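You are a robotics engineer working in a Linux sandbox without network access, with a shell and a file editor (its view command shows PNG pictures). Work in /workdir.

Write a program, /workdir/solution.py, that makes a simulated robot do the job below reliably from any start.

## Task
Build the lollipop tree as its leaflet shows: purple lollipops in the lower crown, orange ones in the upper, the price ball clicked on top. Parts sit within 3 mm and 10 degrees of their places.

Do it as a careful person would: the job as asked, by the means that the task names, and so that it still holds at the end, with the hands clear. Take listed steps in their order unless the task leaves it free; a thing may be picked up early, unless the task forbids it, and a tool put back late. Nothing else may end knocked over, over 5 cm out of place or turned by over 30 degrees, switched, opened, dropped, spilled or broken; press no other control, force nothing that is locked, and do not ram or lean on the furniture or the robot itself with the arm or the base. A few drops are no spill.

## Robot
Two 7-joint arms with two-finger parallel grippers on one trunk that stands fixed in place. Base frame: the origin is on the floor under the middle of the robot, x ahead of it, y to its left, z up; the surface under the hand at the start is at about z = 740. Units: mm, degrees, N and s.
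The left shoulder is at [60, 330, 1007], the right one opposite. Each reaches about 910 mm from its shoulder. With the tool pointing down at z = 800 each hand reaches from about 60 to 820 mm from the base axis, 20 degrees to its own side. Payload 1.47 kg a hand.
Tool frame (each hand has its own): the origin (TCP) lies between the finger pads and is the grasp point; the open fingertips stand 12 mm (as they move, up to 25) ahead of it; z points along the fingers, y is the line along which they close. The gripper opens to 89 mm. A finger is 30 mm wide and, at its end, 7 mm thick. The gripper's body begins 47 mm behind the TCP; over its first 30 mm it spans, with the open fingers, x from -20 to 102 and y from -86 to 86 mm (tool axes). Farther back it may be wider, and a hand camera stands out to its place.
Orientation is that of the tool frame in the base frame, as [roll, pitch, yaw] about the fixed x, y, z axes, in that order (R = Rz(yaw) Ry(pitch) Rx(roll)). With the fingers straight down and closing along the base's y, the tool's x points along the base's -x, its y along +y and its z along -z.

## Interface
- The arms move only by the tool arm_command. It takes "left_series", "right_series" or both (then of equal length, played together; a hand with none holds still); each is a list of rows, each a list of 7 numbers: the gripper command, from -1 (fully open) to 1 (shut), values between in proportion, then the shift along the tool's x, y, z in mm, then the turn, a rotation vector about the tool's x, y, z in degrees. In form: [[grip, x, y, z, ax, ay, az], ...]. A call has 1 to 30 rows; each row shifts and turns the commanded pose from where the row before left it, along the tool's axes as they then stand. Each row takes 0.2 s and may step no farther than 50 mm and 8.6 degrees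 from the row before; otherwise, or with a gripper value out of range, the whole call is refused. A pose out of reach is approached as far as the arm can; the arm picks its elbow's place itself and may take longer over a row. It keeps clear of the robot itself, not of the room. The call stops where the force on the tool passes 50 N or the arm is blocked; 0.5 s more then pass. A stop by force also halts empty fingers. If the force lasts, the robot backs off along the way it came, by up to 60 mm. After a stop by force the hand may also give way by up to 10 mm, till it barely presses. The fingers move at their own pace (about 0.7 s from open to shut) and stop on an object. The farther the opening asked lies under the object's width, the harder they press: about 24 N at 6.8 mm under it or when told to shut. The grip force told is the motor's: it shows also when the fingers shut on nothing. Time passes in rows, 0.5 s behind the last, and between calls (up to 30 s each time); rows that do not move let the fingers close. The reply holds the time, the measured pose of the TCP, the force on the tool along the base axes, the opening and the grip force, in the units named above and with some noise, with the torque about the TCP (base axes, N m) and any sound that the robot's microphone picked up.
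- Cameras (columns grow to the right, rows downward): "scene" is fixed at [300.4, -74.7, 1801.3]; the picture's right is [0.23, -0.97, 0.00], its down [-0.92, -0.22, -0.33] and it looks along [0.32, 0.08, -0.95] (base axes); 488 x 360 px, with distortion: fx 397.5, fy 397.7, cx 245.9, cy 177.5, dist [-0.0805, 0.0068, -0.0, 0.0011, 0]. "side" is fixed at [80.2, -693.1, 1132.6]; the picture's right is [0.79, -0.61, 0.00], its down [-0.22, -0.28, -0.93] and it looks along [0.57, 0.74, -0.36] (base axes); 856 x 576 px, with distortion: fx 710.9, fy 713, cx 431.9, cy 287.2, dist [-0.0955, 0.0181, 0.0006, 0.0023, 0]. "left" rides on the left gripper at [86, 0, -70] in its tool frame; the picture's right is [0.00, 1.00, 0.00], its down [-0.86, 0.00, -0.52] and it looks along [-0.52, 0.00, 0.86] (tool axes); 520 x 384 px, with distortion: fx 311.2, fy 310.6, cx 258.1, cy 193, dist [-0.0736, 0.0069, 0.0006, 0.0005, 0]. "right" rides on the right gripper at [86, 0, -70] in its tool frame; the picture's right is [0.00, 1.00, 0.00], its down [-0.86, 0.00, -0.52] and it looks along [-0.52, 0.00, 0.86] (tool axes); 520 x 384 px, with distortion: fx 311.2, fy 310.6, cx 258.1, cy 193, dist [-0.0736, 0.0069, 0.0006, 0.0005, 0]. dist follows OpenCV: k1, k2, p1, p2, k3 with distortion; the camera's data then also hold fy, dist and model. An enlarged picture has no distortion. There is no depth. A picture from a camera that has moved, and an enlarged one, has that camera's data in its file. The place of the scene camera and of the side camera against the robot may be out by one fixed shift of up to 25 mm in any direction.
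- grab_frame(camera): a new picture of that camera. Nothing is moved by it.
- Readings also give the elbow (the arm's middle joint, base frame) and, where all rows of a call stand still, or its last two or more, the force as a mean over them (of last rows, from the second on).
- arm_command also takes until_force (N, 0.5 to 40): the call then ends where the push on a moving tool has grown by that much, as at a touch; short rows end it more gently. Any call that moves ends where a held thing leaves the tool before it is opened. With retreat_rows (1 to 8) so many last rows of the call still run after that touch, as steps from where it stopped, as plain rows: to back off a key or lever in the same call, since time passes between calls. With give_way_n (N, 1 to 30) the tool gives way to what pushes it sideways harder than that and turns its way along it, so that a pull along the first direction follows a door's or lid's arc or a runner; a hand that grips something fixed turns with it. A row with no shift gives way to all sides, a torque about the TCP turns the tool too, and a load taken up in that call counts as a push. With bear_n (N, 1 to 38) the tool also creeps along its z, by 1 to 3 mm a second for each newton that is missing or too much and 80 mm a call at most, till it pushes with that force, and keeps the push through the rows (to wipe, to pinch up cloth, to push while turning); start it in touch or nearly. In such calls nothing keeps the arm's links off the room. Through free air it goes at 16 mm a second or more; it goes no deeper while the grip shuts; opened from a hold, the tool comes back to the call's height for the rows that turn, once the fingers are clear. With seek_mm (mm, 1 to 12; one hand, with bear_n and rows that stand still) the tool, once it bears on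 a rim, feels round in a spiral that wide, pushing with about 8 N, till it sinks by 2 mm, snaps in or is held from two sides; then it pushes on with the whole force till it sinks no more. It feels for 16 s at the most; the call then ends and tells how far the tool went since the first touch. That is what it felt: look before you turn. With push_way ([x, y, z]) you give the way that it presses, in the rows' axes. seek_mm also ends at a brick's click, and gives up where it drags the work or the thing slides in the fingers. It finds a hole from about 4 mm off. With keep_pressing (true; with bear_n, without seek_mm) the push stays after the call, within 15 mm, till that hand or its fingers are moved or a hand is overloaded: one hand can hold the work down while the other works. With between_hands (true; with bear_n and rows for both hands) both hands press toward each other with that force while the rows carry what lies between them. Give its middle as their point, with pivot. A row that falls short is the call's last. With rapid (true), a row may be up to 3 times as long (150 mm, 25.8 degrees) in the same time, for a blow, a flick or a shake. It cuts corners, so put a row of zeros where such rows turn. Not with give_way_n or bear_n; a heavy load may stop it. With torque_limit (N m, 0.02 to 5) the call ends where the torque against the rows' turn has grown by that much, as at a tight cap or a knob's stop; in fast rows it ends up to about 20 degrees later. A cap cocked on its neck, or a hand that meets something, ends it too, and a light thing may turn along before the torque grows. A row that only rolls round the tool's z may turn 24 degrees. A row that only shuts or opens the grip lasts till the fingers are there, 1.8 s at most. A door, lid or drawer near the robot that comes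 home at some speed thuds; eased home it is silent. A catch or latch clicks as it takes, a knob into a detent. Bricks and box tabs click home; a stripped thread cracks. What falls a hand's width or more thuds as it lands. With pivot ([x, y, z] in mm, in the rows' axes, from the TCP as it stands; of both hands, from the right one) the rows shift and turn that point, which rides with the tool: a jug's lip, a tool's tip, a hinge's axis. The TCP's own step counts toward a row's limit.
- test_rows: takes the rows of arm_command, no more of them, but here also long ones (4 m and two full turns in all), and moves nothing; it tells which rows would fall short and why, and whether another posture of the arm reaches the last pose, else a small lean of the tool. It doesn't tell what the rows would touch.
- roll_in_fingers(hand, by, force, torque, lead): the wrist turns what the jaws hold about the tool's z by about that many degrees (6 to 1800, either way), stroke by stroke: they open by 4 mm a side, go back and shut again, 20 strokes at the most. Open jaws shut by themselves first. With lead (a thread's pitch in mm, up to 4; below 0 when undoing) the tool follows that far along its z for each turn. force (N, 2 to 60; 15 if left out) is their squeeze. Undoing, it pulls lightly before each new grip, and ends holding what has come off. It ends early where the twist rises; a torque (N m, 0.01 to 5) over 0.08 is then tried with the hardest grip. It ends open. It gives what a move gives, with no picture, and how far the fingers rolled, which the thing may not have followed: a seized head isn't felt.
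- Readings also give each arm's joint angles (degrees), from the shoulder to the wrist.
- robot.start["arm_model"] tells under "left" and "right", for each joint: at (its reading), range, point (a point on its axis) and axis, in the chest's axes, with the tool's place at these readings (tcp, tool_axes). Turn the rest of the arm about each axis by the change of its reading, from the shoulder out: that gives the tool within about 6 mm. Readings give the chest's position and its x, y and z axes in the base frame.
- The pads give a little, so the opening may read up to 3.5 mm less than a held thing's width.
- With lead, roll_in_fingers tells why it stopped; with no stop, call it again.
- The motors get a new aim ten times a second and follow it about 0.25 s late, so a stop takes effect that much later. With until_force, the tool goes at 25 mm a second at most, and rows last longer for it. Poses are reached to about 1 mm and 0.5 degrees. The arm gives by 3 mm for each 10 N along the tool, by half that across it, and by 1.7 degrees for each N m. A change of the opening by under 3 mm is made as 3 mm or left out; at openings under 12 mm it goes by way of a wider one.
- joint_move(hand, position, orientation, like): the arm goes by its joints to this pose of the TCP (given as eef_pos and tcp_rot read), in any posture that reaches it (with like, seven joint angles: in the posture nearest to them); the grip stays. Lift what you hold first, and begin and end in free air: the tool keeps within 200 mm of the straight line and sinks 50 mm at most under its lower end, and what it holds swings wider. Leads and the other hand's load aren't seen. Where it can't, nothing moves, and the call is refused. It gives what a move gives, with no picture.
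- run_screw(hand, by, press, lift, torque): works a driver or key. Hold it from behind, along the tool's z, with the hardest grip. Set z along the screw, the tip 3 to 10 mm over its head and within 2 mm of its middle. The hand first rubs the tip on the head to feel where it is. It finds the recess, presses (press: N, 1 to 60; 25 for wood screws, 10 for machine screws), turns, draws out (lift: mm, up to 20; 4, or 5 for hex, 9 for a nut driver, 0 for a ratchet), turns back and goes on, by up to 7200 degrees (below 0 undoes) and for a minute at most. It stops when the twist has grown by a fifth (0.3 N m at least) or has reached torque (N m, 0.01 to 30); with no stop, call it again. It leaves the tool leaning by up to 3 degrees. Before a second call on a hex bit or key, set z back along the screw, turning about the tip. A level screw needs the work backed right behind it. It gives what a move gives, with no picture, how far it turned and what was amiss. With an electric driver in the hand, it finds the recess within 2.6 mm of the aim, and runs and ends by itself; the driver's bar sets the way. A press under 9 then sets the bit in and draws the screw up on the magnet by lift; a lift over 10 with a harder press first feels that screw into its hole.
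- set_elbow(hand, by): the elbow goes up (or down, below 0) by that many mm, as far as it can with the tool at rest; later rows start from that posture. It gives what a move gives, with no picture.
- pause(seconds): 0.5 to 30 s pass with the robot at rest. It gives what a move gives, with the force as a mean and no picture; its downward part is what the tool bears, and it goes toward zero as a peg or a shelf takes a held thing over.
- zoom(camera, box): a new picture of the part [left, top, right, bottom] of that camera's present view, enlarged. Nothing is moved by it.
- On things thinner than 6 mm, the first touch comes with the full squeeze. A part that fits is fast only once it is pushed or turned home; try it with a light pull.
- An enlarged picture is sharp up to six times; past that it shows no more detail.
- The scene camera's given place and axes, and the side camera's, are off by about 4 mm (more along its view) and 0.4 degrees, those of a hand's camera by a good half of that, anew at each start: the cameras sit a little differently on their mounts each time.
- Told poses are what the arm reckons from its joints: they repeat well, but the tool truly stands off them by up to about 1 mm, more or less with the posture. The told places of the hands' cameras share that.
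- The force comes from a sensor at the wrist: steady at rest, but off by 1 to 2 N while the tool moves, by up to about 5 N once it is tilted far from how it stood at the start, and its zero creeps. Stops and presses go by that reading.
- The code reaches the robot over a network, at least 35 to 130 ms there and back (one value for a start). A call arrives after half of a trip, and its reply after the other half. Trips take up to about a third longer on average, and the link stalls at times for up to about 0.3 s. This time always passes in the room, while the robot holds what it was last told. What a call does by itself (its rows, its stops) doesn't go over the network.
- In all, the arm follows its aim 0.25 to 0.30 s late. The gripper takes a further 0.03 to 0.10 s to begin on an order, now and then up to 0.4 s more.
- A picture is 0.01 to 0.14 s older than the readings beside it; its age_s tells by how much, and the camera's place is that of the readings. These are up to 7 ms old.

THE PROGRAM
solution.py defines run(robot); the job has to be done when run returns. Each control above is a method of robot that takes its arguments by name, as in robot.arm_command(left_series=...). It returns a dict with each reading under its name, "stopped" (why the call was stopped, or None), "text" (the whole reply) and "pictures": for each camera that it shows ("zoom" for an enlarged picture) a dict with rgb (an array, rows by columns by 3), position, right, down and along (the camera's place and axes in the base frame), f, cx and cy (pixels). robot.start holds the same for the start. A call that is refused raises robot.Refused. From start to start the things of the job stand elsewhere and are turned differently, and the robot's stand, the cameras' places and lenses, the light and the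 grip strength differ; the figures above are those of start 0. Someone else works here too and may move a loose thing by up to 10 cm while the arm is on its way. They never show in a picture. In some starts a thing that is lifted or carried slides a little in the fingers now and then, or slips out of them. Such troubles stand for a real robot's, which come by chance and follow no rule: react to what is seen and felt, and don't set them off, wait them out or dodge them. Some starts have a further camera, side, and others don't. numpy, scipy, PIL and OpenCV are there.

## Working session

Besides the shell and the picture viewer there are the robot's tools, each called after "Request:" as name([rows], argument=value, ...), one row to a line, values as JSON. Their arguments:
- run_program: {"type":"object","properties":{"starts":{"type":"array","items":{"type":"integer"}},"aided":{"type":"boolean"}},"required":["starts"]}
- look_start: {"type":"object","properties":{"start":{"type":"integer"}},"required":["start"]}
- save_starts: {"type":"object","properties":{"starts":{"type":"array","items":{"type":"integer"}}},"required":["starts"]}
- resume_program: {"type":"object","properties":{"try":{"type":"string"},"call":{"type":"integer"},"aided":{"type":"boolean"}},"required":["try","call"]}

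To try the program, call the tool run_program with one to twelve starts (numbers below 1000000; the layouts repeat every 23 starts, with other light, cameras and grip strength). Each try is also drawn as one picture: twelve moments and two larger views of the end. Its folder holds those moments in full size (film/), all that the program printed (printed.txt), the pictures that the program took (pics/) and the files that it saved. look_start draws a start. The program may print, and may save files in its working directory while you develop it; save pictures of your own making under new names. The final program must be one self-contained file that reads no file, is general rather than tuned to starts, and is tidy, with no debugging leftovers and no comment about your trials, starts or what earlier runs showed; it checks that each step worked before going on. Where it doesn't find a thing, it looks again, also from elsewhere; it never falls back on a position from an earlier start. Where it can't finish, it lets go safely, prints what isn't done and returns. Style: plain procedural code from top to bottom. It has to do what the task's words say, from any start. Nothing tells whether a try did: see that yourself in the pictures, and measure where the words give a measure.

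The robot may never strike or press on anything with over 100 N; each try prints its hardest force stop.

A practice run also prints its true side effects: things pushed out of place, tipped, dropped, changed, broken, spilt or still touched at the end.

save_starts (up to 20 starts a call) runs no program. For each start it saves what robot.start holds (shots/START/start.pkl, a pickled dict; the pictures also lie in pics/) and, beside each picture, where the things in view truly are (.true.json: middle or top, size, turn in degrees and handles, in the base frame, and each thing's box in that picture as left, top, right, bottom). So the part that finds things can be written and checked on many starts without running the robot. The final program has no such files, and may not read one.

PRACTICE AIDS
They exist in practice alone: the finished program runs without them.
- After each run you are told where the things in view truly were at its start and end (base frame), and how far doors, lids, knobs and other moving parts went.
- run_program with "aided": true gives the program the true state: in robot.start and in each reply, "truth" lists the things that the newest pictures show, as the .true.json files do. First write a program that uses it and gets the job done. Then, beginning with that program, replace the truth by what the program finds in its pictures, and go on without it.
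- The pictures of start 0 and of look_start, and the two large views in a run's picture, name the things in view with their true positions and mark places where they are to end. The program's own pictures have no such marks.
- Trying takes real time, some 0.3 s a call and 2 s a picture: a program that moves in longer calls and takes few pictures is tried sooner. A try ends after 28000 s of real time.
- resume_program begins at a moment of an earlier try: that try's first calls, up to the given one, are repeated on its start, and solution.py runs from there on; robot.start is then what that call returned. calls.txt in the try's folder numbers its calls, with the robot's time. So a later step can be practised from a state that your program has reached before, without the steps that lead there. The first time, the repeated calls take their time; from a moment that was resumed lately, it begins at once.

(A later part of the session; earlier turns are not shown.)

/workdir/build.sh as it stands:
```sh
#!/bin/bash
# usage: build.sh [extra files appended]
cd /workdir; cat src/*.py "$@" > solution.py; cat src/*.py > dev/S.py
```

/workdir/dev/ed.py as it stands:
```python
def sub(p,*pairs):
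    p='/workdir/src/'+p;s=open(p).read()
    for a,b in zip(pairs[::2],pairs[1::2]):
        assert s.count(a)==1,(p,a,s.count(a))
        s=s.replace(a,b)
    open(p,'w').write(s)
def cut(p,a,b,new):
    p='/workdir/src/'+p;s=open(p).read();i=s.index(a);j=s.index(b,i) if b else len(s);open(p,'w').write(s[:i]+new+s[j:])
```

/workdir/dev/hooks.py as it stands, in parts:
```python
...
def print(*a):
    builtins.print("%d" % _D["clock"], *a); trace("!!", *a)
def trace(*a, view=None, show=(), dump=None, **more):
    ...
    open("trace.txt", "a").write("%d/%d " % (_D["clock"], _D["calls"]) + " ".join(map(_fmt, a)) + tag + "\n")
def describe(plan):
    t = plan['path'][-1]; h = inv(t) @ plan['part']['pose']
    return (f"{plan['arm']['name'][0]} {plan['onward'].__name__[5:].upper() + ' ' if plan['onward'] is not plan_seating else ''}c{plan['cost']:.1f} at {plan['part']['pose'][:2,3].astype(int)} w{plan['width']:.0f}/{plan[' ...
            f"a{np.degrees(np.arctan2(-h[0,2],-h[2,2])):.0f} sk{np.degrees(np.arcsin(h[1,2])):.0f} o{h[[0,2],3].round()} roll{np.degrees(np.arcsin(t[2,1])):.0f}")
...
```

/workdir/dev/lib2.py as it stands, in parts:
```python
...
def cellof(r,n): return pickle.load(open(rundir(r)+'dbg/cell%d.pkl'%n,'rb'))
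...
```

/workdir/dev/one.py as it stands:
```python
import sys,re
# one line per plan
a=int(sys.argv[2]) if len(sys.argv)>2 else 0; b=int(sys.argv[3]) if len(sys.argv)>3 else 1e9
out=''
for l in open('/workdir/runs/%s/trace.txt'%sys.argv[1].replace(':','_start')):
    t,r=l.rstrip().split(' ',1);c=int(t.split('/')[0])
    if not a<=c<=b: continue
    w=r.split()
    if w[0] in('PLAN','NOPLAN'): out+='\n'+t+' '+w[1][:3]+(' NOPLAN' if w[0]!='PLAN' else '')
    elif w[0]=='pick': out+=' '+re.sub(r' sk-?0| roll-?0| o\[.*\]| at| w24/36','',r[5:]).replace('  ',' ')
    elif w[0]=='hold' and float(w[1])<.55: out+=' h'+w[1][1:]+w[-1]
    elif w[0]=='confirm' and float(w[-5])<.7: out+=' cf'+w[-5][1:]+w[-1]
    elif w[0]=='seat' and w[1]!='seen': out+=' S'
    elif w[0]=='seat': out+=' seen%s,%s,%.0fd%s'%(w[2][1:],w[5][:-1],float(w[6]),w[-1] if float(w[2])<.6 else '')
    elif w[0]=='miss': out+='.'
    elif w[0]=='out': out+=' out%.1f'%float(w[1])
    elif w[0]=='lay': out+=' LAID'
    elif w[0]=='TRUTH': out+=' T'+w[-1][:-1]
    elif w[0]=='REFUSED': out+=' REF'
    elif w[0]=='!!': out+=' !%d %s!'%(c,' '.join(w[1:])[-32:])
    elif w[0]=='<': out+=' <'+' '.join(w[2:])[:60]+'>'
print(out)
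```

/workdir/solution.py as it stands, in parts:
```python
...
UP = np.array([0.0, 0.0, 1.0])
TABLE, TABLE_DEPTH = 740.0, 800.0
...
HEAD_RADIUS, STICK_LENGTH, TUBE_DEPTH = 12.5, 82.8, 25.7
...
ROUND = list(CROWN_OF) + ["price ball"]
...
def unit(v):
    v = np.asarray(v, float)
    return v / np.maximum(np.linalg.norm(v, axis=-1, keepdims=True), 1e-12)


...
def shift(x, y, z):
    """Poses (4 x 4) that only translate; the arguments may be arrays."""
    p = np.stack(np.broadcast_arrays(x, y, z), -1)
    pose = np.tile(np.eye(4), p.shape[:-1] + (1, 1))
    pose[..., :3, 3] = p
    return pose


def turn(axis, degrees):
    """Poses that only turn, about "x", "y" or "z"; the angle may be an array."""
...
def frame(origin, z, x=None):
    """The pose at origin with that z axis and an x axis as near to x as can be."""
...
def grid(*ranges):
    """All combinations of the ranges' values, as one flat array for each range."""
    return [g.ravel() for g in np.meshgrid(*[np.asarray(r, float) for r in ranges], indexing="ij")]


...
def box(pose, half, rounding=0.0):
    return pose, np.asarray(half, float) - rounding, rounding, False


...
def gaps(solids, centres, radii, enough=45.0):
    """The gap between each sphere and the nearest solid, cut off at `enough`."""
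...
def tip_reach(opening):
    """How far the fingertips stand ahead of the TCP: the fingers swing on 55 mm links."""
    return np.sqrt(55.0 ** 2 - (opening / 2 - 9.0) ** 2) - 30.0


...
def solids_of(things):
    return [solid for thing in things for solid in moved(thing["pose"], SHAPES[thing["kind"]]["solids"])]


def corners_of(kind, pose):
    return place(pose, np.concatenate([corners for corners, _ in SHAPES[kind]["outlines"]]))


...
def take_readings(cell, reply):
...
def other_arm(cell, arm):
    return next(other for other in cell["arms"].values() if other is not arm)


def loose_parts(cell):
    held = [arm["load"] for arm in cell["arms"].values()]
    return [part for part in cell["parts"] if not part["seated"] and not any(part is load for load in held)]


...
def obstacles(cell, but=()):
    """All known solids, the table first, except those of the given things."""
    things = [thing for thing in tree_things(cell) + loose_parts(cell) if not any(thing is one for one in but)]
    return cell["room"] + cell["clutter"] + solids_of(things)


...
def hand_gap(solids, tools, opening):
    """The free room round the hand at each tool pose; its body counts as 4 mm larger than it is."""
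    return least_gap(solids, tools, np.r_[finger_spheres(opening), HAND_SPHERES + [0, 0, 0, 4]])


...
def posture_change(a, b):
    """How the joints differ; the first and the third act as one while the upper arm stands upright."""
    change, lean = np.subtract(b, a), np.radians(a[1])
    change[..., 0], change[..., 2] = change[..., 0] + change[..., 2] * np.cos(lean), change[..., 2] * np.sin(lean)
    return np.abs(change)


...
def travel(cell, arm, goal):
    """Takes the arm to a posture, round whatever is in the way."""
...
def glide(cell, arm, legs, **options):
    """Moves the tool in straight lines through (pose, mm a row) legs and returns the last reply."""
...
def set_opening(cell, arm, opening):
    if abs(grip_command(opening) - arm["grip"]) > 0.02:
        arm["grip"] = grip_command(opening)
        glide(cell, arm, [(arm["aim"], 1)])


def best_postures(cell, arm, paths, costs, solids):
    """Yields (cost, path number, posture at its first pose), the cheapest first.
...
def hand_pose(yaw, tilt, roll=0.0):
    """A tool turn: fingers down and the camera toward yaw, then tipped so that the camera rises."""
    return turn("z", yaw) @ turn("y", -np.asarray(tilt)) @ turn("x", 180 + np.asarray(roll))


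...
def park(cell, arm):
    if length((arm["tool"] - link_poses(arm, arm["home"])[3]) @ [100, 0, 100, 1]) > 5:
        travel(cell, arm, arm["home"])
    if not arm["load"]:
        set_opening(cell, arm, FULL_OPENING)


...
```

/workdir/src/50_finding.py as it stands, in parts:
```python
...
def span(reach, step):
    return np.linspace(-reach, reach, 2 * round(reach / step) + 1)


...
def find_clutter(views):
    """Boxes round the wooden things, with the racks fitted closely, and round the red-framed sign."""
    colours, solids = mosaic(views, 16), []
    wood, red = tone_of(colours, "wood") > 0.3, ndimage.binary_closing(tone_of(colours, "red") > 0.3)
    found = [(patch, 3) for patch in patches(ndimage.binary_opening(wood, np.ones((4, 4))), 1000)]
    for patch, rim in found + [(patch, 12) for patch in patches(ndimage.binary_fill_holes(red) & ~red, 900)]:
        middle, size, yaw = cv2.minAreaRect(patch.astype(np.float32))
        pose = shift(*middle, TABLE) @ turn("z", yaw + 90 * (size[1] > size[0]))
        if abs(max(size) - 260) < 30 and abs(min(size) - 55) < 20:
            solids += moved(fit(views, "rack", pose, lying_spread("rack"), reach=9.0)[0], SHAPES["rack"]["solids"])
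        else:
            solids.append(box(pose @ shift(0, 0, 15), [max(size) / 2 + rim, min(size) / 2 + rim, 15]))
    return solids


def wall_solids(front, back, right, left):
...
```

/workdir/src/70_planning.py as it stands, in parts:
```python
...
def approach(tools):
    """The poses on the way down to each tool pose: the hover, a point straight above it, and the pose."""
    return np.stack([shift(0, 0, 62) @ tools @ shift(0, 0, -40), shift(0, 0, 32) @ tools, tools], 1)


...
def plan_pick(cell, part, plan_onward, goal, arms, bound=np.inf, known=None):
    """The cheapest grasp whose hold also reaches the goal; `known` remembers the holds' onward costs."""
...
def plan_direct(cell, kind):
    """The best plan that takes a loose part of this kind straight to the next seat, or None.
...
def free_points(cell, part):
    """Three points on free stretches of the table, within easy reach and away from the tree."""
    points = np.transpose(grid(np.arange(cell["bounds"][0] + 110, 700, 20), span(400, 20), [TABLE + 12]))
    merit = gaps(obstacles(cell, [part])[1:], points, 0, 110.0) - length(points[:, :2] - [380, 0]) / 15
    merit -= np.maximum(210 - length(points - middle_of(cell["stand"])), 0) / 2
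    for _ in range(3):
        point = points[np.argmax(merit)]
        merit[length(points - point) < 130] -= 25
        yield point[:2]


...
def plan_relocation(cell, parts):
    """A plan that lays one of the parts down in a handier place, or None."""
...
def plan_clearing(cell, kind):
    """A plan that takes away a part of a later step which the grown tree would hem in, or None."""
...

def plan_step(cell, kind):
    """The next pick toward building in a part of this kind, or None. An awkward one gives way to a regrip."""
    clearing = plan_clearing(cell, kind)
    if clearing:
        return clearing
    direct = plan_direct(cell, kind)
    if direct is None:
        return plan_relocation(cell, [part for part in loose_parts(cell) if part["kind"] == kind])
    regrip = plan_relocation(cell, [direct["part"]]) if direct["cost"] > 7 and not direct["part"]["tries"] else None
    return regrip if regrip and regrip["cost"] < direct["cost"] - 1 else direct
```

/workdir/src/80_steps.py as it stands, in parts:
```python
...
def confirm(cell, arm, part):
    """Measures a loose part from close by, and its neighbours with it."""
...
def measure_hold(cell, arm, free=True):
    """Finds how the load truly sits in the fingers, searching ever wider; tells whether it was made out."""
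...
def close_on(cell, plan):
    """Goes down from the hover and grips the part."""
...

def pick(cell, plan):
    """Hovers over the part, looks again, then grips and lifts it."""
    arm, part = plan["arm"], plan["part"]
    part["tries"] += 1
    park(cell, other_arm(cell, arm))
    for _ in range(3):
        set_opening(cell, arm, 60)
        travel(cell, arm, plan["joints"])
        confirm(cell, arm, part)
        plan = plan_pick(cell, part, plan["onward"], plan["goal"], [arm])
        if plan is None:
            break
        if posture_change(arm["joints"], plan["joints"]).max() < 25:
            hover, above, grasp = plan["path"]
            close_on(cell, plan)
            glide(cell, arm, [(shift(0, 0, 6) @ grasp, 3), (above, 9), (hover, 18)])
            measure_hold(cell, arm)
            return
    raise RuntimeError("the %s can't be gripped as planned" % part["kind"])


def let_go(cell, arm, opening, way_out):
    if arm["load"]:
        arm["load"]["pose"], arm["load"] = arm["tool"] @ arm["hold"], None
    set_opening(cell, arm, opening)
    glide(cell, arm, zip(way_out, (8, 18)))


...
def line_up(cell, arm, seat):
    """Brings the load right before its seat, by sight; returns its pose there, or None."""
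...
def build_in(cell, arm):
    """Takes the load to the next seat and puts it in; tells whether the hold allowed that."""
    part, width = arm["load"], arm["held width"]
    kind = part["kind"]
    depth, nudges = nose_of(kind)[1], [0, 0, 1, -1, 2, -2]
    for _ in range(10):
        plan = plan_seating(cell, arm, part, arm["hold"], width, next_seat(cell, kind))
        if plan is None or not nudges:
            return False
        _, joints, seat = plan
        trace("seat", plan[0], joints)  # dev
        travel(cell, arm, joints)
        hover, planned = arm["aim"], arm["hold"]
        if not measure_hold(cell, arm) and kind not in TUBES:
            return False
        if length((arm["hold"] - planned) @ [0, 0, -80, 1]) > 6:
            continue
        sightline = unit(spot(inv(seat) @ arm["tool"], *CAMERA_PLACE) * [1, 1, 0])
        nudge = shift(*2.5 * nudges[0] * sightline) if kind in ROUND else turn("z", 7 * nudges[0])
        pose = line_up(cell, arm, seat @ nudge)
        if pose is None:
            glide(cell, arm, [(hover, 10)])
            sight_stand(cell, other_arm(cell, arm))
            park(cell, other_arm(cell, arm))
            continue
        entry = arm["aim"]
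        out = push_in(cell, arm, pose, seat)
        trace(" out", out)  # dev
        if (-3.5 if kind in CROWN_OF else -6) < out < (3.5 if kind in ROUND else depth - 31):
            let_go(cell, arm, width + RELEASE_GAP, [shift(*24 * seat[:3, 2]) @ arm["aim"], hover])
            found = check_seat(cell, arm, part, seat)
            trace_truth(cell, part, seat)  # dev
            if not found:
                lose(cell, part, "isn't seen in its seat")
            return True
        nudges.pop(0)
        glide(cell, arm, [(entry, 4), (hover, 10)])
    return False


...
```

View /tmp/o.png

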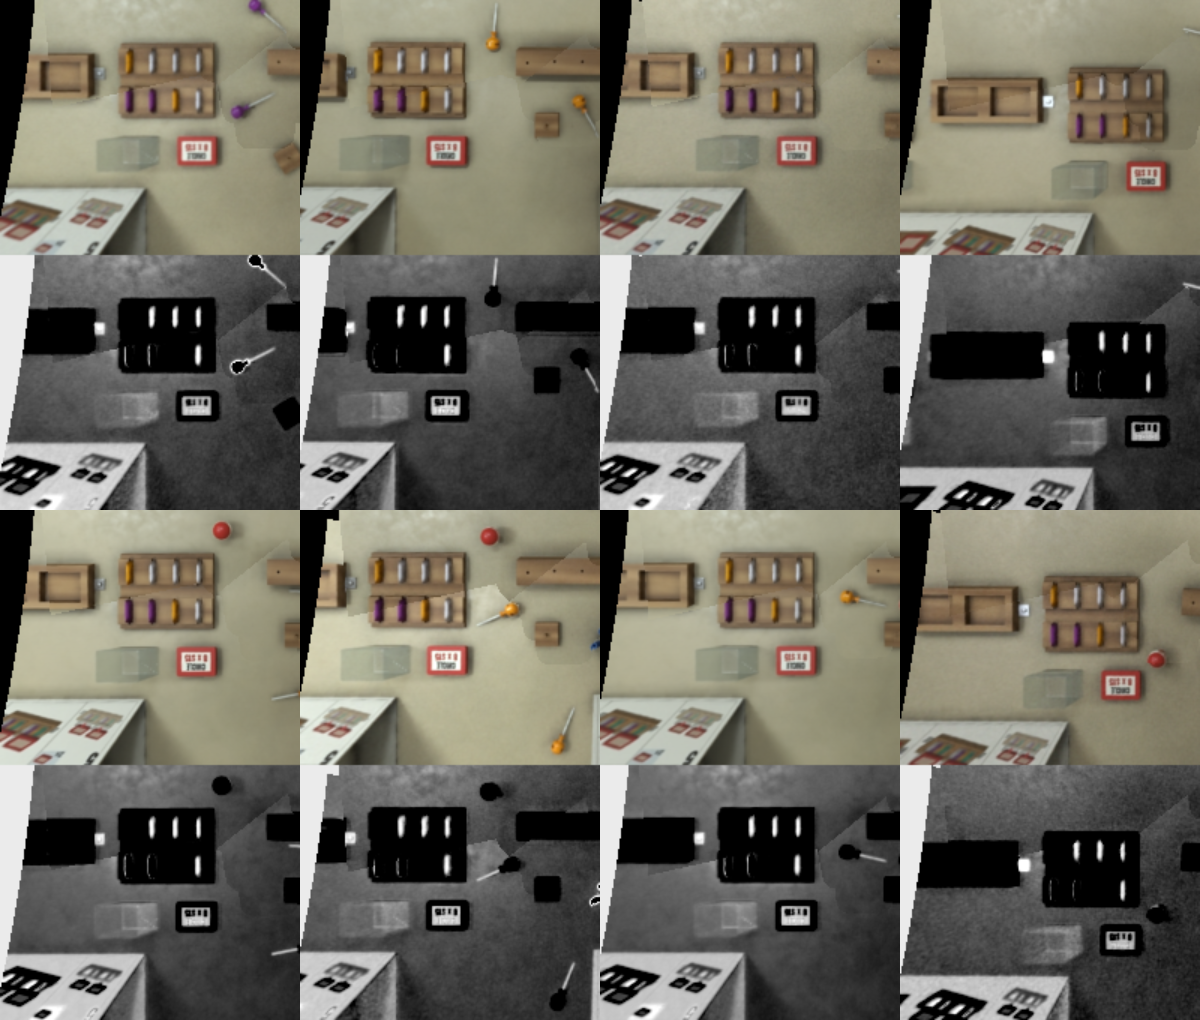

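```bash
cd /workdir/dev && python3 - <<'E'
from ed import *
sub('50_finding.py','''and round the red-framed sign."""''','''the red-framed sign and the clear box by it."""''',
'''min(size) / 2 + rim, 15]))
''','''min(size) / 2 + rim, 15]))
        if rim > 3 and max(size) > 50:
            solids.append(box(shift(middle[0], middle[1] - 112, TABLE + 50), [36, 34, 50]))
''')
cut('70_planning.py','def plan_step',None,'''def plan_nudge(cell, part, arms):
    """A plan that rolls a hemmed-in lollipop to its freer side under the shut fingertips, or None."""
    head, solids = part["pose"][:3, 3], obstacles(cell, [part])
    aside = unit(np.cross(part["pose"][:3, 2], UP))
    aside = max((aside, -aside), key=lambda way: gaps(solids[1:], head + 18 * way, 0))
    offset, yaw, roll = grid(span(9, 3), [0, 90, 180, 270], span(20, 10))
    tools = (frame(head, UP, aside) @ shift(offset, 0, HEAD_RADIUS) @ hand_pose(yaw, 0, roll) @ shift(0, 0, -tip_reach(0)))
    paths, costs = approach(tools), (offset + 9) / 3 + np.abs(roll) / 5 + yaw % 180 / 10
    swept = np.concatenate([paths, shift(*np.transpose([-3 * UP, 32 * aside])) @ tools[:, None]], 1)
    clear = np.flatnonzero((hand_gap(solids, swept, 0).min(1) > 1.5) & ((yaw % 180 == 0) | (np.abs(offset) < 4)))
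    plans = [{"cost": cost, "arm": arm, "part": part, "joints": joints, "path": paths[clear[number]], "aside": aside}
             for arm in arms
             for cost, number, joints in best_postures(cell, arm, paths[clear][:, [0, -1]], costs[clear], solids)]
    return min(plans, key=lambda plan: plan["cost"], default=None)


def plan_freeing(cell, parts):
    """A plan that makes room round a part that can't be gripped: by taking a neighbour away, or by a nudge."""
    for part in sorted(parts, key=lambda part: part["tries"]):
        corners = corners_of(part["kind"], part["pose"])
        neighbours = [other for other in loose_parts(cell)
                      if other is not part and gaps(solids_of([other]), corners, 0).min() < 40]
        plan = plan_relocation(cell, neighbours)
        if plan is None and part["kind"] in ROUND:
            plan = plan_nudge(cell, part, cell["arms"].values())
        if plan:
            return plan
    return None


def plan_step(cell, kind):
    """The next plan toward building in a part of this kind, or None. An awkward hold gives way to a regrip."""
    clearing = plan_clearing(cell, kind)
    if clearing:
        return clearing
    direct = plan_direct(cell, kind)
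    if direct is None:
        parts = [part for part in loose_parts(cell) if part["kind"] == kind]
        return plan_relocation(cell, parts) or plan_freeing(cell, parts)
    regrip = plan_relocation(cell, [direct["part"]]) if direct["cost"] > 7 and not direct["part"]["tries"] else None
    return regrip if regrip and regrip["cost"] < direct["cost"] + 1 else direct
''')
cut('80_steps.py','def pick(cell','def let_go','''def hover_over(cell, plan):
    """Takes the hand over the plan's part and looks again; returns a like plan for where the part truly lies."""
    arm, part = plan["arm"], plan["part"]
    part["tries"] += 1
    park(cell, other_arm(cell, arm))
    set_opening(cell, arm, 60)
    for looks_left in (2, 1, 0):
        travel(cell, arm, plan["joints"])
        confirm(cell, arm, part)
        plan = (plan_nudge(cell, part, [arm]) if "aside" in plan
                else plan_pick(cell, part, plan["onward"], plan["goal"], [arm], plan["cost"] + 10))
        if plan is None:
            raise RuntimeError("the %s can't be taken as planned" % part["kind"])
        if posture_change(arm["joints"], plan["joints"]).max() < 25:
            return plan
    travel(cell, arm, plan["joints"])
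    return plan


def pick(cell, plan):
    """Grips the part, lifts it and measures it in the fingers."""
    plan = hover_over(cell, plan)
    hover, above, grasp = plan["path"]
    close_on(cell, plan)
    glide(cell, plan["arm"], [(shift(0, 0, 6) @ grasp, 3), (above, 9), (hover, 18)])
    measure_hold(cell, plan["arm"])


def nudge(cell, plan):
    """Touches the part's top with the shut fingers and rolls it aside."""
    plan = hover_over(cell, plan)
    arm, (hover, above, touch) = plan["arm"], plan["path"]
    set_opening(cell, arm, 0)
    glide(cell, arm, [(hover, 20), (above, 15)])
    glide(cell, arm, [(shift(0, 0, 6) @ touch, 4), (shift(0, 0, -5) @ touch, 0.8)], until_force=2.5)
    pressed = shift(0, 0, -1.5) @ arm["aim"]
    reply = glide(cell, arm, [(pressed, 1), (shift(*32 * plan["aside"]) @ pressed, 2)], until_force=8)
    trace("nudged", arm["tool"][:3, 3] - touch[:3, 3], arm["force"])  # dev
    glide(cell, arm, [(shift(0, 0, 32) @ arm["aim"], 8), (hover, 18)])
    set_opening(cell, arm, 60)
    confirm(cell, arm, plan["part"])


''')
sub('80_steps.py','for looks_left in (2, 1, 0):','for _ in range(3):','    reply = glide(cell, arm, [(pressed','    glide(cell, arm, [(pressed',
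'''        pick(cell, plan)
''','''        if "aside" in plan:
            return nudge(cell, plan)
        pick(cell, plan)
''','''        nudge = shift(*2.5 * nudges[0] * sightline) if kind in ROUND else turn("z", 7 * nudges[0])
        pose = line_up(cell, arm, seat @ nudge)''','''        offset = shift(*2.5 * offsets[0] * sightline) if kind in ROUND else turn("z", 7 * offsets[0])
        pose = line_up(cell, arm, seat @ offset)''','depth, nudges =','depth, offsets =','or not nudges:','or not offsets:','nudges.pop(0)','offsets.pop(0)')
s=open('hooks.py').read()
s=s.replace("def describe(plan):\n","def describe(plan):\n    if 'aside' in plan: return 'NUDGE %s %.1f' % (plan['arm']['name'], plan['cost'])\n")
open('hooks.py','w').write(s)
s=open('one.py').read()
s=s.replace("    elif w[0]=='lay'","    elif w[0]=='nudged': out+=' '+r\n    elif w[0]=='lay'").replace('w24/36','w25/37')
open('one.py','w').write(s)
E
cd ..; cat >> dev/hooks.py <<'E'
E
cat > dev/resume.py <<'E'

# resume from a dumped cell: RESUME = path
_new_cell, _survey = new_cell, survey
def new_cell(robot):
    import base64, zlib
    cell = pickle.loads(zlib.decompress(base64.b64decode(RESUME))); cell["robot"] = robot
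    robot.start = dict(robot.start, pictures={h: robot.grab_frame(camera=h)["pictures"][h] for h in ("left", "right")})
    take_readings(cell, robot.pause(seconds=0.5))
    return cell
def survey(cell): pass
E
cat > res.sh <<'E'
#!/bin/bash
# usage: res.sh 017:4 458  -> solution.py that goes on from that dumped cell
cd /workdir; python3 -c "
import base64,zlib,sys
print('RESUME =',base64.b64encode(zlib.compress(open('runs/%s/dbg/cell%s.pkl'%(sys.argv[1].replace(':','_start'),sys.argv[2]),'rb').read())))" $1 $2 > /tmp/res.py
./build.sh dev/hooks.py /tmp/res.py dev/resume.py $3
E
chmod +x res.sh; ./res.sh 017:4 458; cd dev; python3 - <<'E'
from lib2 import *
c=cellof('017:4',458);t=time.time();p=plan_step(c,'orange lollipop');print(p['cost'],p['joints'],p['path'][-1],p['aside'],time.time()-t)
E
```

```text
3.000866749831964 [ 18.01  17.83  -3.76 106.94   1.4   55.27  18.  ] [[   1.     -0.08   -0.    583.71]
 [  -0.08   -1.     -0.   -193.72]
 [   0.      0.     -1.    789.62]
 [   0.      0.      0.      1.  ]] [ 1.   -0.08  0.  ] 0.6807608604431152
```

```bash
cd /workdir && sed -i 's/if plan is None and part\["kind"\] in ROUND:/if plan is None and part["kind"] in CROWN_OF:/' src/70_planning.py && ./res.sh 017:4 458
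```

```text
(no output)
```

Request:
resume_program(try="017_start4", call=458, aided=true)

```text
start 4: the program ran to its end; ended at 714 s after 73 calls; force stops 0; side effects: none; picture: runs/018_start4/film.png
truly, at the start (base frame, mm): black tree stand middle [575.0, 60.0, 817.0], turned -90.0 degrees; wide crown middle [405.0, 384.0, 761.0], turned 76.0 degrees; lollipop middle [715.0, 90.0, 748.0], turned -114.0 degrees; lollipop middle [751.0, 287.0, 754.0], turned -117.0 degrees; lollipop middle [428.0, 196.0, 748.0], turned -98.0 degrees; lollipop middle [722.0, -143.0, 748.0], turned -145.0 degrees; lollipop middle [637.0, -184.0, 748.0], turned -125.0 degrees; narrow crown middle [706.0, -23.0, 761.0], turned -105.0 degrees; lollipop middle [444.0, 54.0, 748.0], turned -25.0 degrees; lollipop middle [599.0, -89.0, 748.0], turned 36.0 degrees; lollipop middle [452.0, -59.0, 748.0], turned -9.0 degrees; lollipop middle [583.0, -228.0, 748.0], turned 176.0 degrees; lollipop middle [789.0, -264.0, 748.0], turned -167.0 degrees; white spacer middle [505.0, 538.0, 755.0], turned -93.0 degrees; red price ball middle [457.0, -405.0, 764.0], turned -156.0 degrees; wooden lollipop rack middle [540.0, -185.0, 756.0], turned -90.0 degrees
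truly, at the end (base frame, mm): black tree stand middle [575.0, 60.0, 817.0], turned -90.0 degrees; wide crown middle [572.0, 59.0, 781.0], turned -162.0 degrees; lollipop middle [632.0, 42.0, 805.0], turned 12.0 degrees; lollipop middle [576.0, 1.0, 805.0], turned 142.0 degrees; lollipop middle [611.0, 108.0, 805.0], turned 38.0 degrees; lollipop middle [541.0, 108.0, 805.0], turned 96.0 degrees; lollipop middle [520.0, 42.0, 805.0], turned 13.0 degrees; narrow crown middle [576.0, 63.0, 853.0], turned -90.0 degrees; lollipop middle [613.0, 72.0, 883.0], turned -15.0 degrees; lollipop middle [576.0, 99.0, 883.0], turned 176.0 degrees; lollipop middle [599.0, 28.0, 883.0], turned 145.0 degrees; lollipop middle [538.0, 72.0, 883.0], turned 107.0 degrees; lollipop middle [553.0, 28.0, 883.0], turned -145.0 degrees; white spacer middle [576.0, 60.0, 817.0], turned 126.0 degrees; red price ball middle [575.0, 60.0, 906.0], turned -143.0 degrees; wooden lollipop rack middle [540.0, 305.0, 756.0], turned -90.0 degrees
713 The tree is built.
```

```bash
cd /workdir; python3 dev/one.py 018:4 | cut -c1-200; grep confirm runs/018_start4/trace.txt
```

```text
634/3 ora nudged [32.4 -2.1 -1.4] [-0.3 0.6 1.9]
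658/14 ora r c3.1 [ 601 -196] a-75 S REF.. out0.4 seen.00,0.7,4d T-0.2 seen.00,0.1,0d seen.86,-0.8,3d seen.98,0.0,3d seen.92,-0.6,3d seen.94,-1.0,4d seen.95,-0.7,3d seen.97,-0.4,3d seen.93,-0.4,3d see
641/7 confirm orange lollipop 0.98 [1.8 0.1 0.1] #1
658/14 confirm orange lollipop 0.96 [15.9 -2.9 0.0] #2
661/16 confirm orange lollipop 0.80 [-0.1 0.2 0.1] #3
```

```bash
cd /workdir && ./build.sh dev/hooks.py && cp -r src old/src_b
```

```text
(no output)
```

Request:
run_program(starts=[8,9,10,11], aided=true)

```text
start 8: the program ran to its end; ended at 781 s after 576 calls; force stops 0; side effects: none; picture: runs/019_start8/film.png
truly, at the start (base frame, mm): black tree stand middle [602.0, 43.0, 817.0], turned -92.0 degrees; wide crown middle [720.0, 256.0, 761.0], turned -90.0 degrees; lollipop middle [711.0, 333.0, 748.0], turned -81.0 degrees; lollipop middle [389.0, 304.0, 748.0], turned -56.0 degrees; lollipop middle [742.0, 169.0, 748.0], turned -12.0 degrees; lollipop middle [893.0, -328.0, 748.0], turned -136.0 degrees; lollipop middle [753.0, -93.0, 748.0], turned -89.0 degrees; narrow crown middle [392.0, -66.0, 761.0], turned -72.0 degrees; lollipop middle [652.0, 174.0, 748.0], turned -52.0 degrees; lollipop middle [733.0, 410.0, 748.0], turned 150.0 degrees; lollipop middle [455.0, -287.0, 748.0], turned -161.0 degrees; lollipop middle [762.0, 49.0, 748.0], turned 93.0 degrees; lollipop middle [448.0, -187.0, 748.0], turned 69.0 degrees; white spacer middle [531.0, 448.0, 755.0], turned 105.0 degrees; red price ball middle [658.0, -317.0, 764.0], turned 99.0 degrees; wooden lollipop rack middle [590.0, -185.0, 756.0], turned -90.0 degrees
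truly, at the end (base frame, mm): black tree stand middle [602.0, 43.0, 817.0], turned -92.0 degrees; wide crown middle [605.0, 46.0, 781.0], turned 51.0 degrees; lollipop middle [640.0, 89.0, 805.0], turned 35.0 degrees; lollipop middle [658.0, 22.0, 805.0], turned 143.0 degrees; lollipop middle [570.0, 92.0, 805.0], turned -41.0 degrees; lollipop middle [545.0, 27.0, 805.0], turned -50.0 degrees; lollipop middle [599.0, -16.0, 805.0], turned 71.0 degrees; narrow crown middle [602.0, 46.0, 853.0], turned -92.0 degrees; lollipop middle [578.0, 12.0, 883.0], turned 144.0 degrees; lollipop middle [604.0, 82.0, 883.0], turned -21.0 degrees; lollipop middle [640.0, 53.0, 883.0], turned 111.0 degrees; lollipop middle [565.0, 56.0, 883.0], turned 42.0 degrees; lollipop middle [624.0, 10.0, 883.0], turned -165.0 degrees; white spacer middle [602.0, 43.0, 817.0], turned -93.0 degrees; red price ball middle [602.0, 43.0, 906.0], turned -59.0 degrees; wooden lollipop rack middle [590.0, 305.0, 756.0], turned -90.0 degrees
138 Trying again: the fingers didn't close on the spacer
141 Trying again: the spacer isn't where it was
780 The tree is built.

start 9: the program ran to its end; ended at 699 s after 526 calls; force stops 0; side effects: none; picture: runs/019_start9/film.png
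truly, at the start (base frame, mm): black tree stand middle [413.0, 157.0, 817.0], turned -142.0 degrees; wide crown middle [677.0, 315.0, 761.0], turned 86.0 degrees; lollipop middle [355.0, 518.0, 748.0], turned 101.0 degrees; lollipop middle [759.0, 190.0, 748.0], turned 172.0 degrees; lollipop middle [680.0, -40.0, 748.0], turned 62.0 degrees; lollipop middle [329.0, -26.0, 748.0], turned 73.0 degrees; lollipop middle [583.0, 189.0, 748.0], turned -106.0 degrees; narrow crown middle [698.0, 214.0, 761.0], turned -2.0 degrees; lollipop middle [730.0, 484.0, 748.0], turned 2.0 degrees; lollipop middle [639.0, 103.0, 748.0], turned -107.0 degrees; lollipop middle [424.0, -156.0, 748.0], turned 93.0 degrees; lollipop middle [599.0, -181.0, 748.0], turned 19.0 degrees; lollipop middle [795.0, -155.0, 748.0], turned -66.0 degrees; white spacer middle [638.0, 397.0, 755.0], turned 142.0 degrees; red price ball middle [455.0, -13.0, 764.0], turned 153.0 degrees; wooden lollipop rack middle [540.0, -85.0, 756.0], turned -90.0 degrees
truly, at the end (base frame, mm): black tree stand middle [413.0, 157.0, 817.0], turned -142.0 degrees; wide crown middle [415.0, 153.0, 781.0], turned -69.0 degrees; lollipop middle [435.0, 102.0, 805.0], turned 156.0 degrees; lollipop middle [364.0, 189.0, 805.0], turned -147.0 degrees; lollipop middle [367.0, 119.0, 805.0], turned -125.0 degrees; lollipop middle [428.0, 214.0, 805.0], turned -134.0 degrees; lollipop middle [472.0, 160.0, 805.0], turned 167.0 degrees; narrow crown middle [412.0, 160.0, 853.0], turned -70.0 degrees; lollipop middle [444.0, 181.0, 883.0], turned -47.0 degrees; lollipop middle [374.0, 155.0, 883.0], turned 138.0 degrees; lollipop middle [399.0, 194.0, 883.0], turned -165.0 degrees; lollipop middle [402.0, 119.0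, 883.0], turned -157.0 degrees; lollipop middle [446.0, 135.0, 883.0], turned -129.0 degrees; white spacer middle [413.0, 157.0, 817.0], turned 3.0 degrees; red price ball middle [413.0, 157.0, 906.0], turned 156.0 degrees; thick gum packet middle [541.0, -491.0, 758.0], turned 0.0 degrees
699 The tree is built.

start 10: the program ran to its end; ended at 711 s after 549 calls; force stops 0; side effects: none; picture: runs/019_start10/film.png
truly, at the start (base frame, mm): black tree stand middle [704.0, -62.0, 817.0], turned 94.0 degrees; wide crown middle [653.0, 423.0, 761.0], turned 46.0 degrees; lollipop middle [624.0, 82.0, 748.0], turned -56.0 degrees; lollipop middle [367.0, 311.0, 748.0], turned -40.0 degrees; lollipop middle [420.0, -27.0, 748.0], turned 28.0 degrees; lollipop middle [350.0, -285.0, 748.0], turned -145.0 degrees; lollipop middle [651.0, -244.0, 748.0], turned -25.0 degrees; narrow crown middle [754.0, -315.0, 761.0], turned 1.0 degrees; lollipop middle [652.0, 239.0, 748.0], turned 22.0 degrees; lollipop middle [590.0, -36.0, 748.0], turned -137.0 degrees; lollipop middle [467.0, 57.0, 748.0], turned 164.0 degrees; lollipop middle [739.0, -203.0, 748.0], turned -5.0 degrees; lollipop middle [754.0, -453.0, 748.0], turned 117.0 degrees; white spacer middle [372.0, 120.0, 755.0], turned 45.0 degrees; red price ball middle [501.0, -86.0, 764.0], turned 152.0 degrees; wooden lollipop rack middle [540.0, 205.0, 756.0], turned -90.0 degrees
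truly, at the end (base frame, mm): black tree stand middle [704.0, -62.0, 817.0], turned 94.0 degrees; wide crown middle [702.0, -66.0, 781.0], turned -122.0 degrees; lollipop middle [759.0, -40.0, 805.0], turned 52.0 degrees; lollipop middle [700.0, -3.0, 805.0], turned -180.0 degrees; lollipop middle [743.0, -107.0, 805.0], turned 160.0 degrees; lollipop middle [647.0, -48.0, 805.0], turned -30.0 degrees; lollipop middle [674.0, -112.0, 805.0], turned 29.0 degrees; narrow crown middle [702.0, -63.0, 853.0], turned 22.0 degrees; lollipop middle [707.0, -101.0, 883.0], turned 9.0 degrees; lollipop middle [743.0, -72.0, 883.0], turned 81.0 degrees; lollipop middle [679.0, -32.0, 883.0], turned -11.0 degrees; lollipop middle [725.0, -28.0, 883.0], turned 147.0 degrees; lollipop middle [668.0, -77.0, 883.0], turned 120.0 degrees; white spacer middle [705.0, -62.0, 817.0], turned -50.0 degrees; red price ball middle [704.0, -62.0, 906.0], turned 161.0 degrees; wooden lollipop rack middle [540.0, 205.0, 756.0], turned -90.0 degrees
710 The tree is built.

start 11: the program ran to its end; ended at 772 s after 546 calls; force stops 0; side effects: none; picture: runs/019_start11/film.png
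truly, at the start (base frame, mm): black tree stand middle [613.0, -49.0, 817.0], turned 120.0 degrees; wide crown middle [676.0, 158.0, 761.0], turned -1.0 degrees; lollipop middle [744.0, 274.0, 748.0], turned 164.0 degrees; lollipop middle [756.0, 62.0, 748.0], turned -11.0 degrees; lollipop middle [453.0, 82.0, 748.0], turned -144.0 degrees; lollipop middle [592.0, -276.0, 764.0], turned -21.0 degrees; lollipop middle [749.0, -201.0, 748.0], turned 13.0 degrees; narrow crown middle [655.0, -214.0, 761.0], turned -27.0 degrees; lollipop middle [399.0, 365.0, 748.0], turned -162.0 degrees; lollipop middle [590.0, 149.0, 748.0], turned 9.0 degrees; lollipop middle [480.0, -395.0, 748.0], turned 4.0 degrees; lollipop middle [452.0, -94.0, 748.0], turned 117.0 degrees; lollipop middle [389.0, -215.0, 748.0], turned 141.0 degrees; white spacer middle [670.0, 313.0, 755.0], turned 30.0 degrees; red price ball middle [422.0, -344.0, 764.0], turned 48.0 degrees; wooden lollipop rack middle [540.0, -285.0, 756.0], turned -90.0 degrees
truly, at the end (base frame, mm): black tree stand middle [614.0, -49.0, 817.0], turned 120.0 degrees; wide crown middle [611.0, -45.0, 781.0], turned 125.0 degrees; lollipop middle [612.0, -108.0, 805.0], turned 90.0 degrees; lollipop middle [557.0, -66.0, 805.0], turned -49.0 degrees; lollipop middle [670.0, -68.0, 805.0], turned 176.0 degrees; lollipop middle [649.0, -2.0, 805.0], turned 167.0 degrees; lollipop middle [580.0, 0.0, 805.0], turned 95.0 degrees; narrow crown middle [611.0, -48.0, 853.0], turned -17.0 degrees; lollipop middle [651.0, -36.0, 883.0], turned 104.0 degrees; lollipop middle [576.0, -37.0, 883.0], turned 126.0 degrees; lollipop middle [613.0, -10.0, 883.0], turned 179.0 degrees; lollipop middle [591.0, -81.0, 883.0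], turned -153.0 degrees; lollipop middle [637.0, -80.0, 883.0], turned 32.0 degrees; white spacer middle [614.0, -49.0, 817.0], turned -22.0 degrees; red price ball middle [614.0, -49.0, 906.0], turned 71.0 degrees; wooden lollipop rack middle [540.0, 205.0, 756.0], turned -90.0 degrees
771 The tree is built.
```

```bash
cd /workdir && for s in 8 9 10 11; do echo == $s; python3 dev/one.py 019:$s | cut -c1-170; done
```

```text
== 8

71/67 wid l c1.1 [720 260] w30/42 a-36 S.. out1.9 seen.88,0.1,0d T-0.0
122/98 spa l c1.2 [531 449] a-36 !138 ngers didn't close on the spacer!
138/107 spa cf.00#16 !141 n: the spacer isn't where it was!
147/114 spa l c1.2 [600 464] a-36 S.. out0.3 seen.00,0.3,0d T0.0
188/143 nar l c1.4 [393 -69] w12/24 a4 S.. out0.5 seen.96,0.6,0d T-0.0
225/171 pri r c0.3 [ 657 -316] w35/47 a7 S.. <snap> out0.8 seen.99,0.3,0d T0.1
269/202 pur r c1.7 [359 284] a-68 S REF.. out-1.4 seen.96,-0.8,4d T-0.4
302/231 pur l c2.3 [676 328] a-68 S.. out-1.2 seen.96,0.6,4d T-1.8
342/260 pur r c2.8 [718 -93] a-67 S.. out0.1 seen.99,-1.0,4d T0.7
382/289 pur l c3.6 [734 134] a-75 S.. out-1.2 seen.97,0.1,4d T-1.0
423/319 pur r c2.0 [ 868 -303] a38 S.. out-0.8 seen.95,-0.2,4d T0.1
461/349 ora l c1.6 [ 442 -252] a-68 S REF.. out-0.7 seen.96,-0.3,3d T-0.5
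504/380 ora r c1.6 [ 479 -199] a-68 S REF.. out-0.2 seen.00,-0.9,4d T-1.3
543/409 ora l c3.0 [751 440] a-82 S.. out-1.1 seen.98,0.1,4d T-0.9
587/439 ora l LAYING c8.7 [624 154] a98 sk-40 roll-7 LAID
630/460 ora l c1.5 [400 -22] a-68 S.. out-0.2 seen.00,0.5,4d T-0.5
661/486 ora l LAYING c12.3 [796 50] w25/31 a98 sk20 roll-6 LAID
720/512 ora r c1.6 [352 162] a-68 S.. out-0.8 seen.00,0.4,4d T-0.7 seen.00,1.0,0d seen.94,-0.7,3d seen.99,0.0,3d seen.92,-0.4,3d seen.96,-0.3,3d seen.94,-0.3,3d seen.93,-
== 9

68/64 wid l c1.3 [676 310] w30/42 a-48 S.. out0.8 seen.88,0.2,0d T0.0
123/95 spa l c1.2 [638 397] a-36 S REF.. out1.3 seen.00,0.2,0d T0.0
170/123 nar l c1.4 [699 213] w12/24 a4 S.. out0.1 seen.99,0.3,0d T-0.0
209/150 pri l c0.3 [454 -13] w35/47 a-8 S.. <snap> out0.2 seen.99,0.2,0d T0.1
243/178 pur r c2.0 [550 199] a-68 S.. out-0.9 seen.96,-0.3,4d T-0.1
283/209 pur l c1.1 [361 -36] a-68 S.. out-0.8 seen.97,0.6,4d T-0.9
323/239 pur l c2.1 [388 523] a-75 S.. out-1.2 seen.98,0.5,3d T0.7
357/266 pur l c5.0 [764 224] a52 sk-20 roll-3 S.. out-1.2 seen.95,-0.9,4d T-0.8
395/294 pur r LAYING c2.9 [709 -53] a-82 LAID
440/313 pur l c2.1 [328 -75] a-75 S.. out-0.7 seen.97,0.3,3d T-0.3
479/342 ora l c2.0 [731 447] a-75 S.. out-0.6 seen.00,-0.7,5d T-0.9
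513/370 ora r c1.7 [ 763 -167] a-68 S... out-0.5 seen.99,-0.6,5d T-1.0
559/403 ora l c1.8 [ 458 -154] a-75 S.. out-0.9 seen.92,-0.6,3d T-0.5
598/433 ora r c1.5 [ 609 -212] a-68 S REF.. out-0.3 seen.00,-0.3,4d T-0.2
636/462 ora l c3.5 [605 112] a-82 S REF REF.. out-0.5 seen.96,-0.4,4d T-0.8 seen.00,0.4,0d seen.00,-0.5,3d seen.96,-0.0,3d seen.94,-0.7,3d seen.93,-0.9,4d seen.94,-0.9,4d
== 10

72/67 wid l c1.1 [650 419] w30/42 a48 S REF.. out1.3 seen.84,0.2,0d T-0.0
126/100 spa l c1.4 [372 119] a-48 S.. out0.3 seen.99,0.2,0d T-0.0
164/129 nar r c1.7 [ 757 -313] w12/24 a-8 S.. out0.5 seen.98,0.3,0d T-0.0
205/159 pri l c0.3 [501 -86] w35/47 a-23 S.. <snap> out0.8 seen.00,0.3,0d T0.1
251/192 pur l c2.2 [595 62] a-75 S.. out-1.1 seen.96,-0.7,4d T-0.3
285/220 pur r c2.3 [436 -57] a-68 S REF... out-0.7 seen.96,1.0,4d T-0.6
329/254 pur l c2.0 [345 283] a23 S.. out-1.6 seen.95,-0.6,3d T0.2
369/283 pur r c2.1 [ 636 -274] a-68 S.. out-0.9 seen.97,-0.5,3d T-0.6
406/312 pur l c1.8 [ 330 -256] a-68 S.. out-0.6 seen.96,-0.1,4d T0.2
448/342 ora l c2.1 [565 -11] a-75 S REF REF.. out-0.7 seen.88,-0.9,5d T-1.2
489/372 ora r c1.7 [ 736 -236] a-68 S.. out0.4 seen.95,-0.4,3d T-0.3
530/402 ora l c2.0 [665 205] a-75 S... out-1.2 seen.87,-0.6,4d T-1.4
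571/435 ora l c1.6 [477 90] a-68 S REF.. out-1.0 seen.98,-0.4,3d T-0.4
607/463 ora r LAYING c3.8 [ 785 -436] a-98 LAID
654/482 ora l c2.0 [329 86] a-67 S REF.. out-0.6 seen.00,0.0,4d T-0.4 seen.00,0.5,0d seen.98,-0.7,3d seen.93,-0.0,3d seen.94,-0.7,4d seen.00,-0.8,4d seen.95,-0.9,4d seen.
== 11

77/73 wid l c1.3 [671 158] w30/42 a-48 S.. out0.7 seen.87,0.2,0d T0.0
135/105 spa l c1.4 [669 313] a-36 S.. out0.1 seen.00,0.1,0d T-0.0
177/133 nar l c1.7 [ 658 -214] w12/24 a-20 S.. out0.9 seen.97,0.2,0d T0.0
216/162 pri l c0.3 [ 423 -344] w35/47 a-23 S.. <snap> out0.8 seen.00,0.2,0d T0.1
257/192 pur r c1.7 [432 109] a-67 S.. out-1.7 seen.98,-0.3,3d T-0.5
300/222 pur r c3.6 [ 621 -263] a-82 S.. out-0.7 seen.91,0.5,4d T-0.5
339/252 pur l c3.6 [753 307] a-82 S.. out-0.9 seen.92,0.6,4d T-0.4
383/282 pur r c4.4 [ 757 -235] a-75 S REF.. out-1.4 seen.98,0.5,4d T-0.8
431/313 pur l LAYING c7.0 [749 27] a-112 sk20 roll3 LAID
481/333 pur l c1.9 [286 238] a23 S.. out-0.8 seen.96,-0.1,3d T0.1
518/359 ora l c2.1 [387 397] a-75 S.. out-1.4 seen.90,-0.4,3d T-0.4
553/385 ora l c1.9 [ 411 -187] a-68 S.. out3.0 seen.93,-0.3,4d T-1.1
590/412 ora r c2.3 [ 483 -430] a-75 S.. out-0.5 seen.85,0.4,2d T-0.4
633/441 ora r c4.9 [482 -78] a-82 roll12 S.. out-0.7 seen.98,0.6,7d T-0.4
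672/469 ora l LAYING c5.1 [594 114] w25/31 a75 LAID
715/488 ora l c1.7 [ 327 -154] a-67 S REF.. out0.3 seen.00,-0.5,3d T-0.3 seen.00,0.1,0d seen.95,-0.7,3d seen.00,-0.5,3d seen.98,-0.4,3d seen.94,-0.7,3d seen.97,-0.7,4d se
```

```bash
cd /workdir && ls && wc -l src/*.py && grep -n '# dev$' src/*.py | head -80
```

```text
build.sh
dev
mont.py
old
pics
res.sh
runs
shots
solution.py
src
start0
sumr.sh
    43 src/00_header.py
    70 src/10_geometry.py
    68 src/20_kinematics.py
    86 src/30_solids.py
   152 src/35_shapes.py
   126 src/40_pictures.py
   279 src/50_finding.py
   298 src/60_motion.py
   157 src/65_looking.py
   303 src/70_planning.py
   335 src/80_steps.py
    68 src/90_run.py
  1985 total
src/60_motion.py:157:        trace("REFUSED", arm["name"], arm["joints"], joints)  # dev
src/60_motion.py:161:    trace(" leg", arm["name"], joints, arm["joints"] - joints)  # dev
src/80_steps.py:13:    trace("confirm", kind, share, pose[:3, 3] - part["pose"][:3, 3], view=view, show=[(kind, pose)])  # dev
src/80_steps.py:29:        trace("hold", share, (inv(tool) @ best)[:3, 3] - arm["hold"][:3, 3], angle_between(best[:3, 2], pose[:3, 2]), view=view, show=[(kind, best)], prior=pose, tool=tool)  # dev
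src/80_steps.py:40:    trace("pick", describe(plan))  # dev
src/80_steps.py:91:    trace("nudged", arm["tool"][:3, 3] - touch[:3, 3], arm["force"])  # dev
src/80_steps.py:113:    trace("lay", plan[0], plan[2][:3, 3])  # dev
src/80_steps.py:141:            trace(" anchor", viewer["name"], anchor["kind"], share, seen[:3, 3] - anchor["pose"][:3, 3], angle_between(seen[:3, 0], anchor["pose"][:3, 0]), view=view, show=[(anchor["kind"], seen, blockers)])  # dev
src/80_steps.py:158:    trace(" sight", share, spot(seen, 0, 0, nose_of(kind)[0]) - spot(pose, 0, 0, nose_of(kind)[0]), angle_between(seen[:3, 2], pose[:3, 2]), angle_between(seen[:3, 0], pose[:3, 0]), view=views, show=[(kind, seen, others(cell, None))], prior=pose)  # dev
src/80_steps.py:175:    trace(" seat seen", share, spot(inv(seat) @ pose, *pivot) - pivot, angle_between(pose[:3, 2], seat[:3, 2]), view=views, show=[(kind, pose, blockers)], prior=seat)  # dev
src/80_steps.py:196:        trace(" miss", spot(inv(goal) @ pose, *ends[0]) - ends[0], miss)  # dev
src/80_steps.py:225:    trace(" pushed", (inv(seat) @ arm["tool"] @ hold)[:3, 3], arm["force"])  # dev
src/80_steps.py:277:        trace("seat", plan[0], joints)  # dev
src/80_steps.py:294:        trace(" out", out)  # dev
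src/80_steps.py:298:            trace_truth(cell, part, seat)  # dev
src/80_steps.py:325:            trace("NOPLAN", kind, dump=cell)  # dev
src/80_steps.py:327:        trace("PLAN", kind, describe(plan), dump=cell)  # dev
src/90_run.py:45:    robot = dev_wrap(robot)  # dev
src/90_run.py:64:    trace_end(cell)  # dev
```

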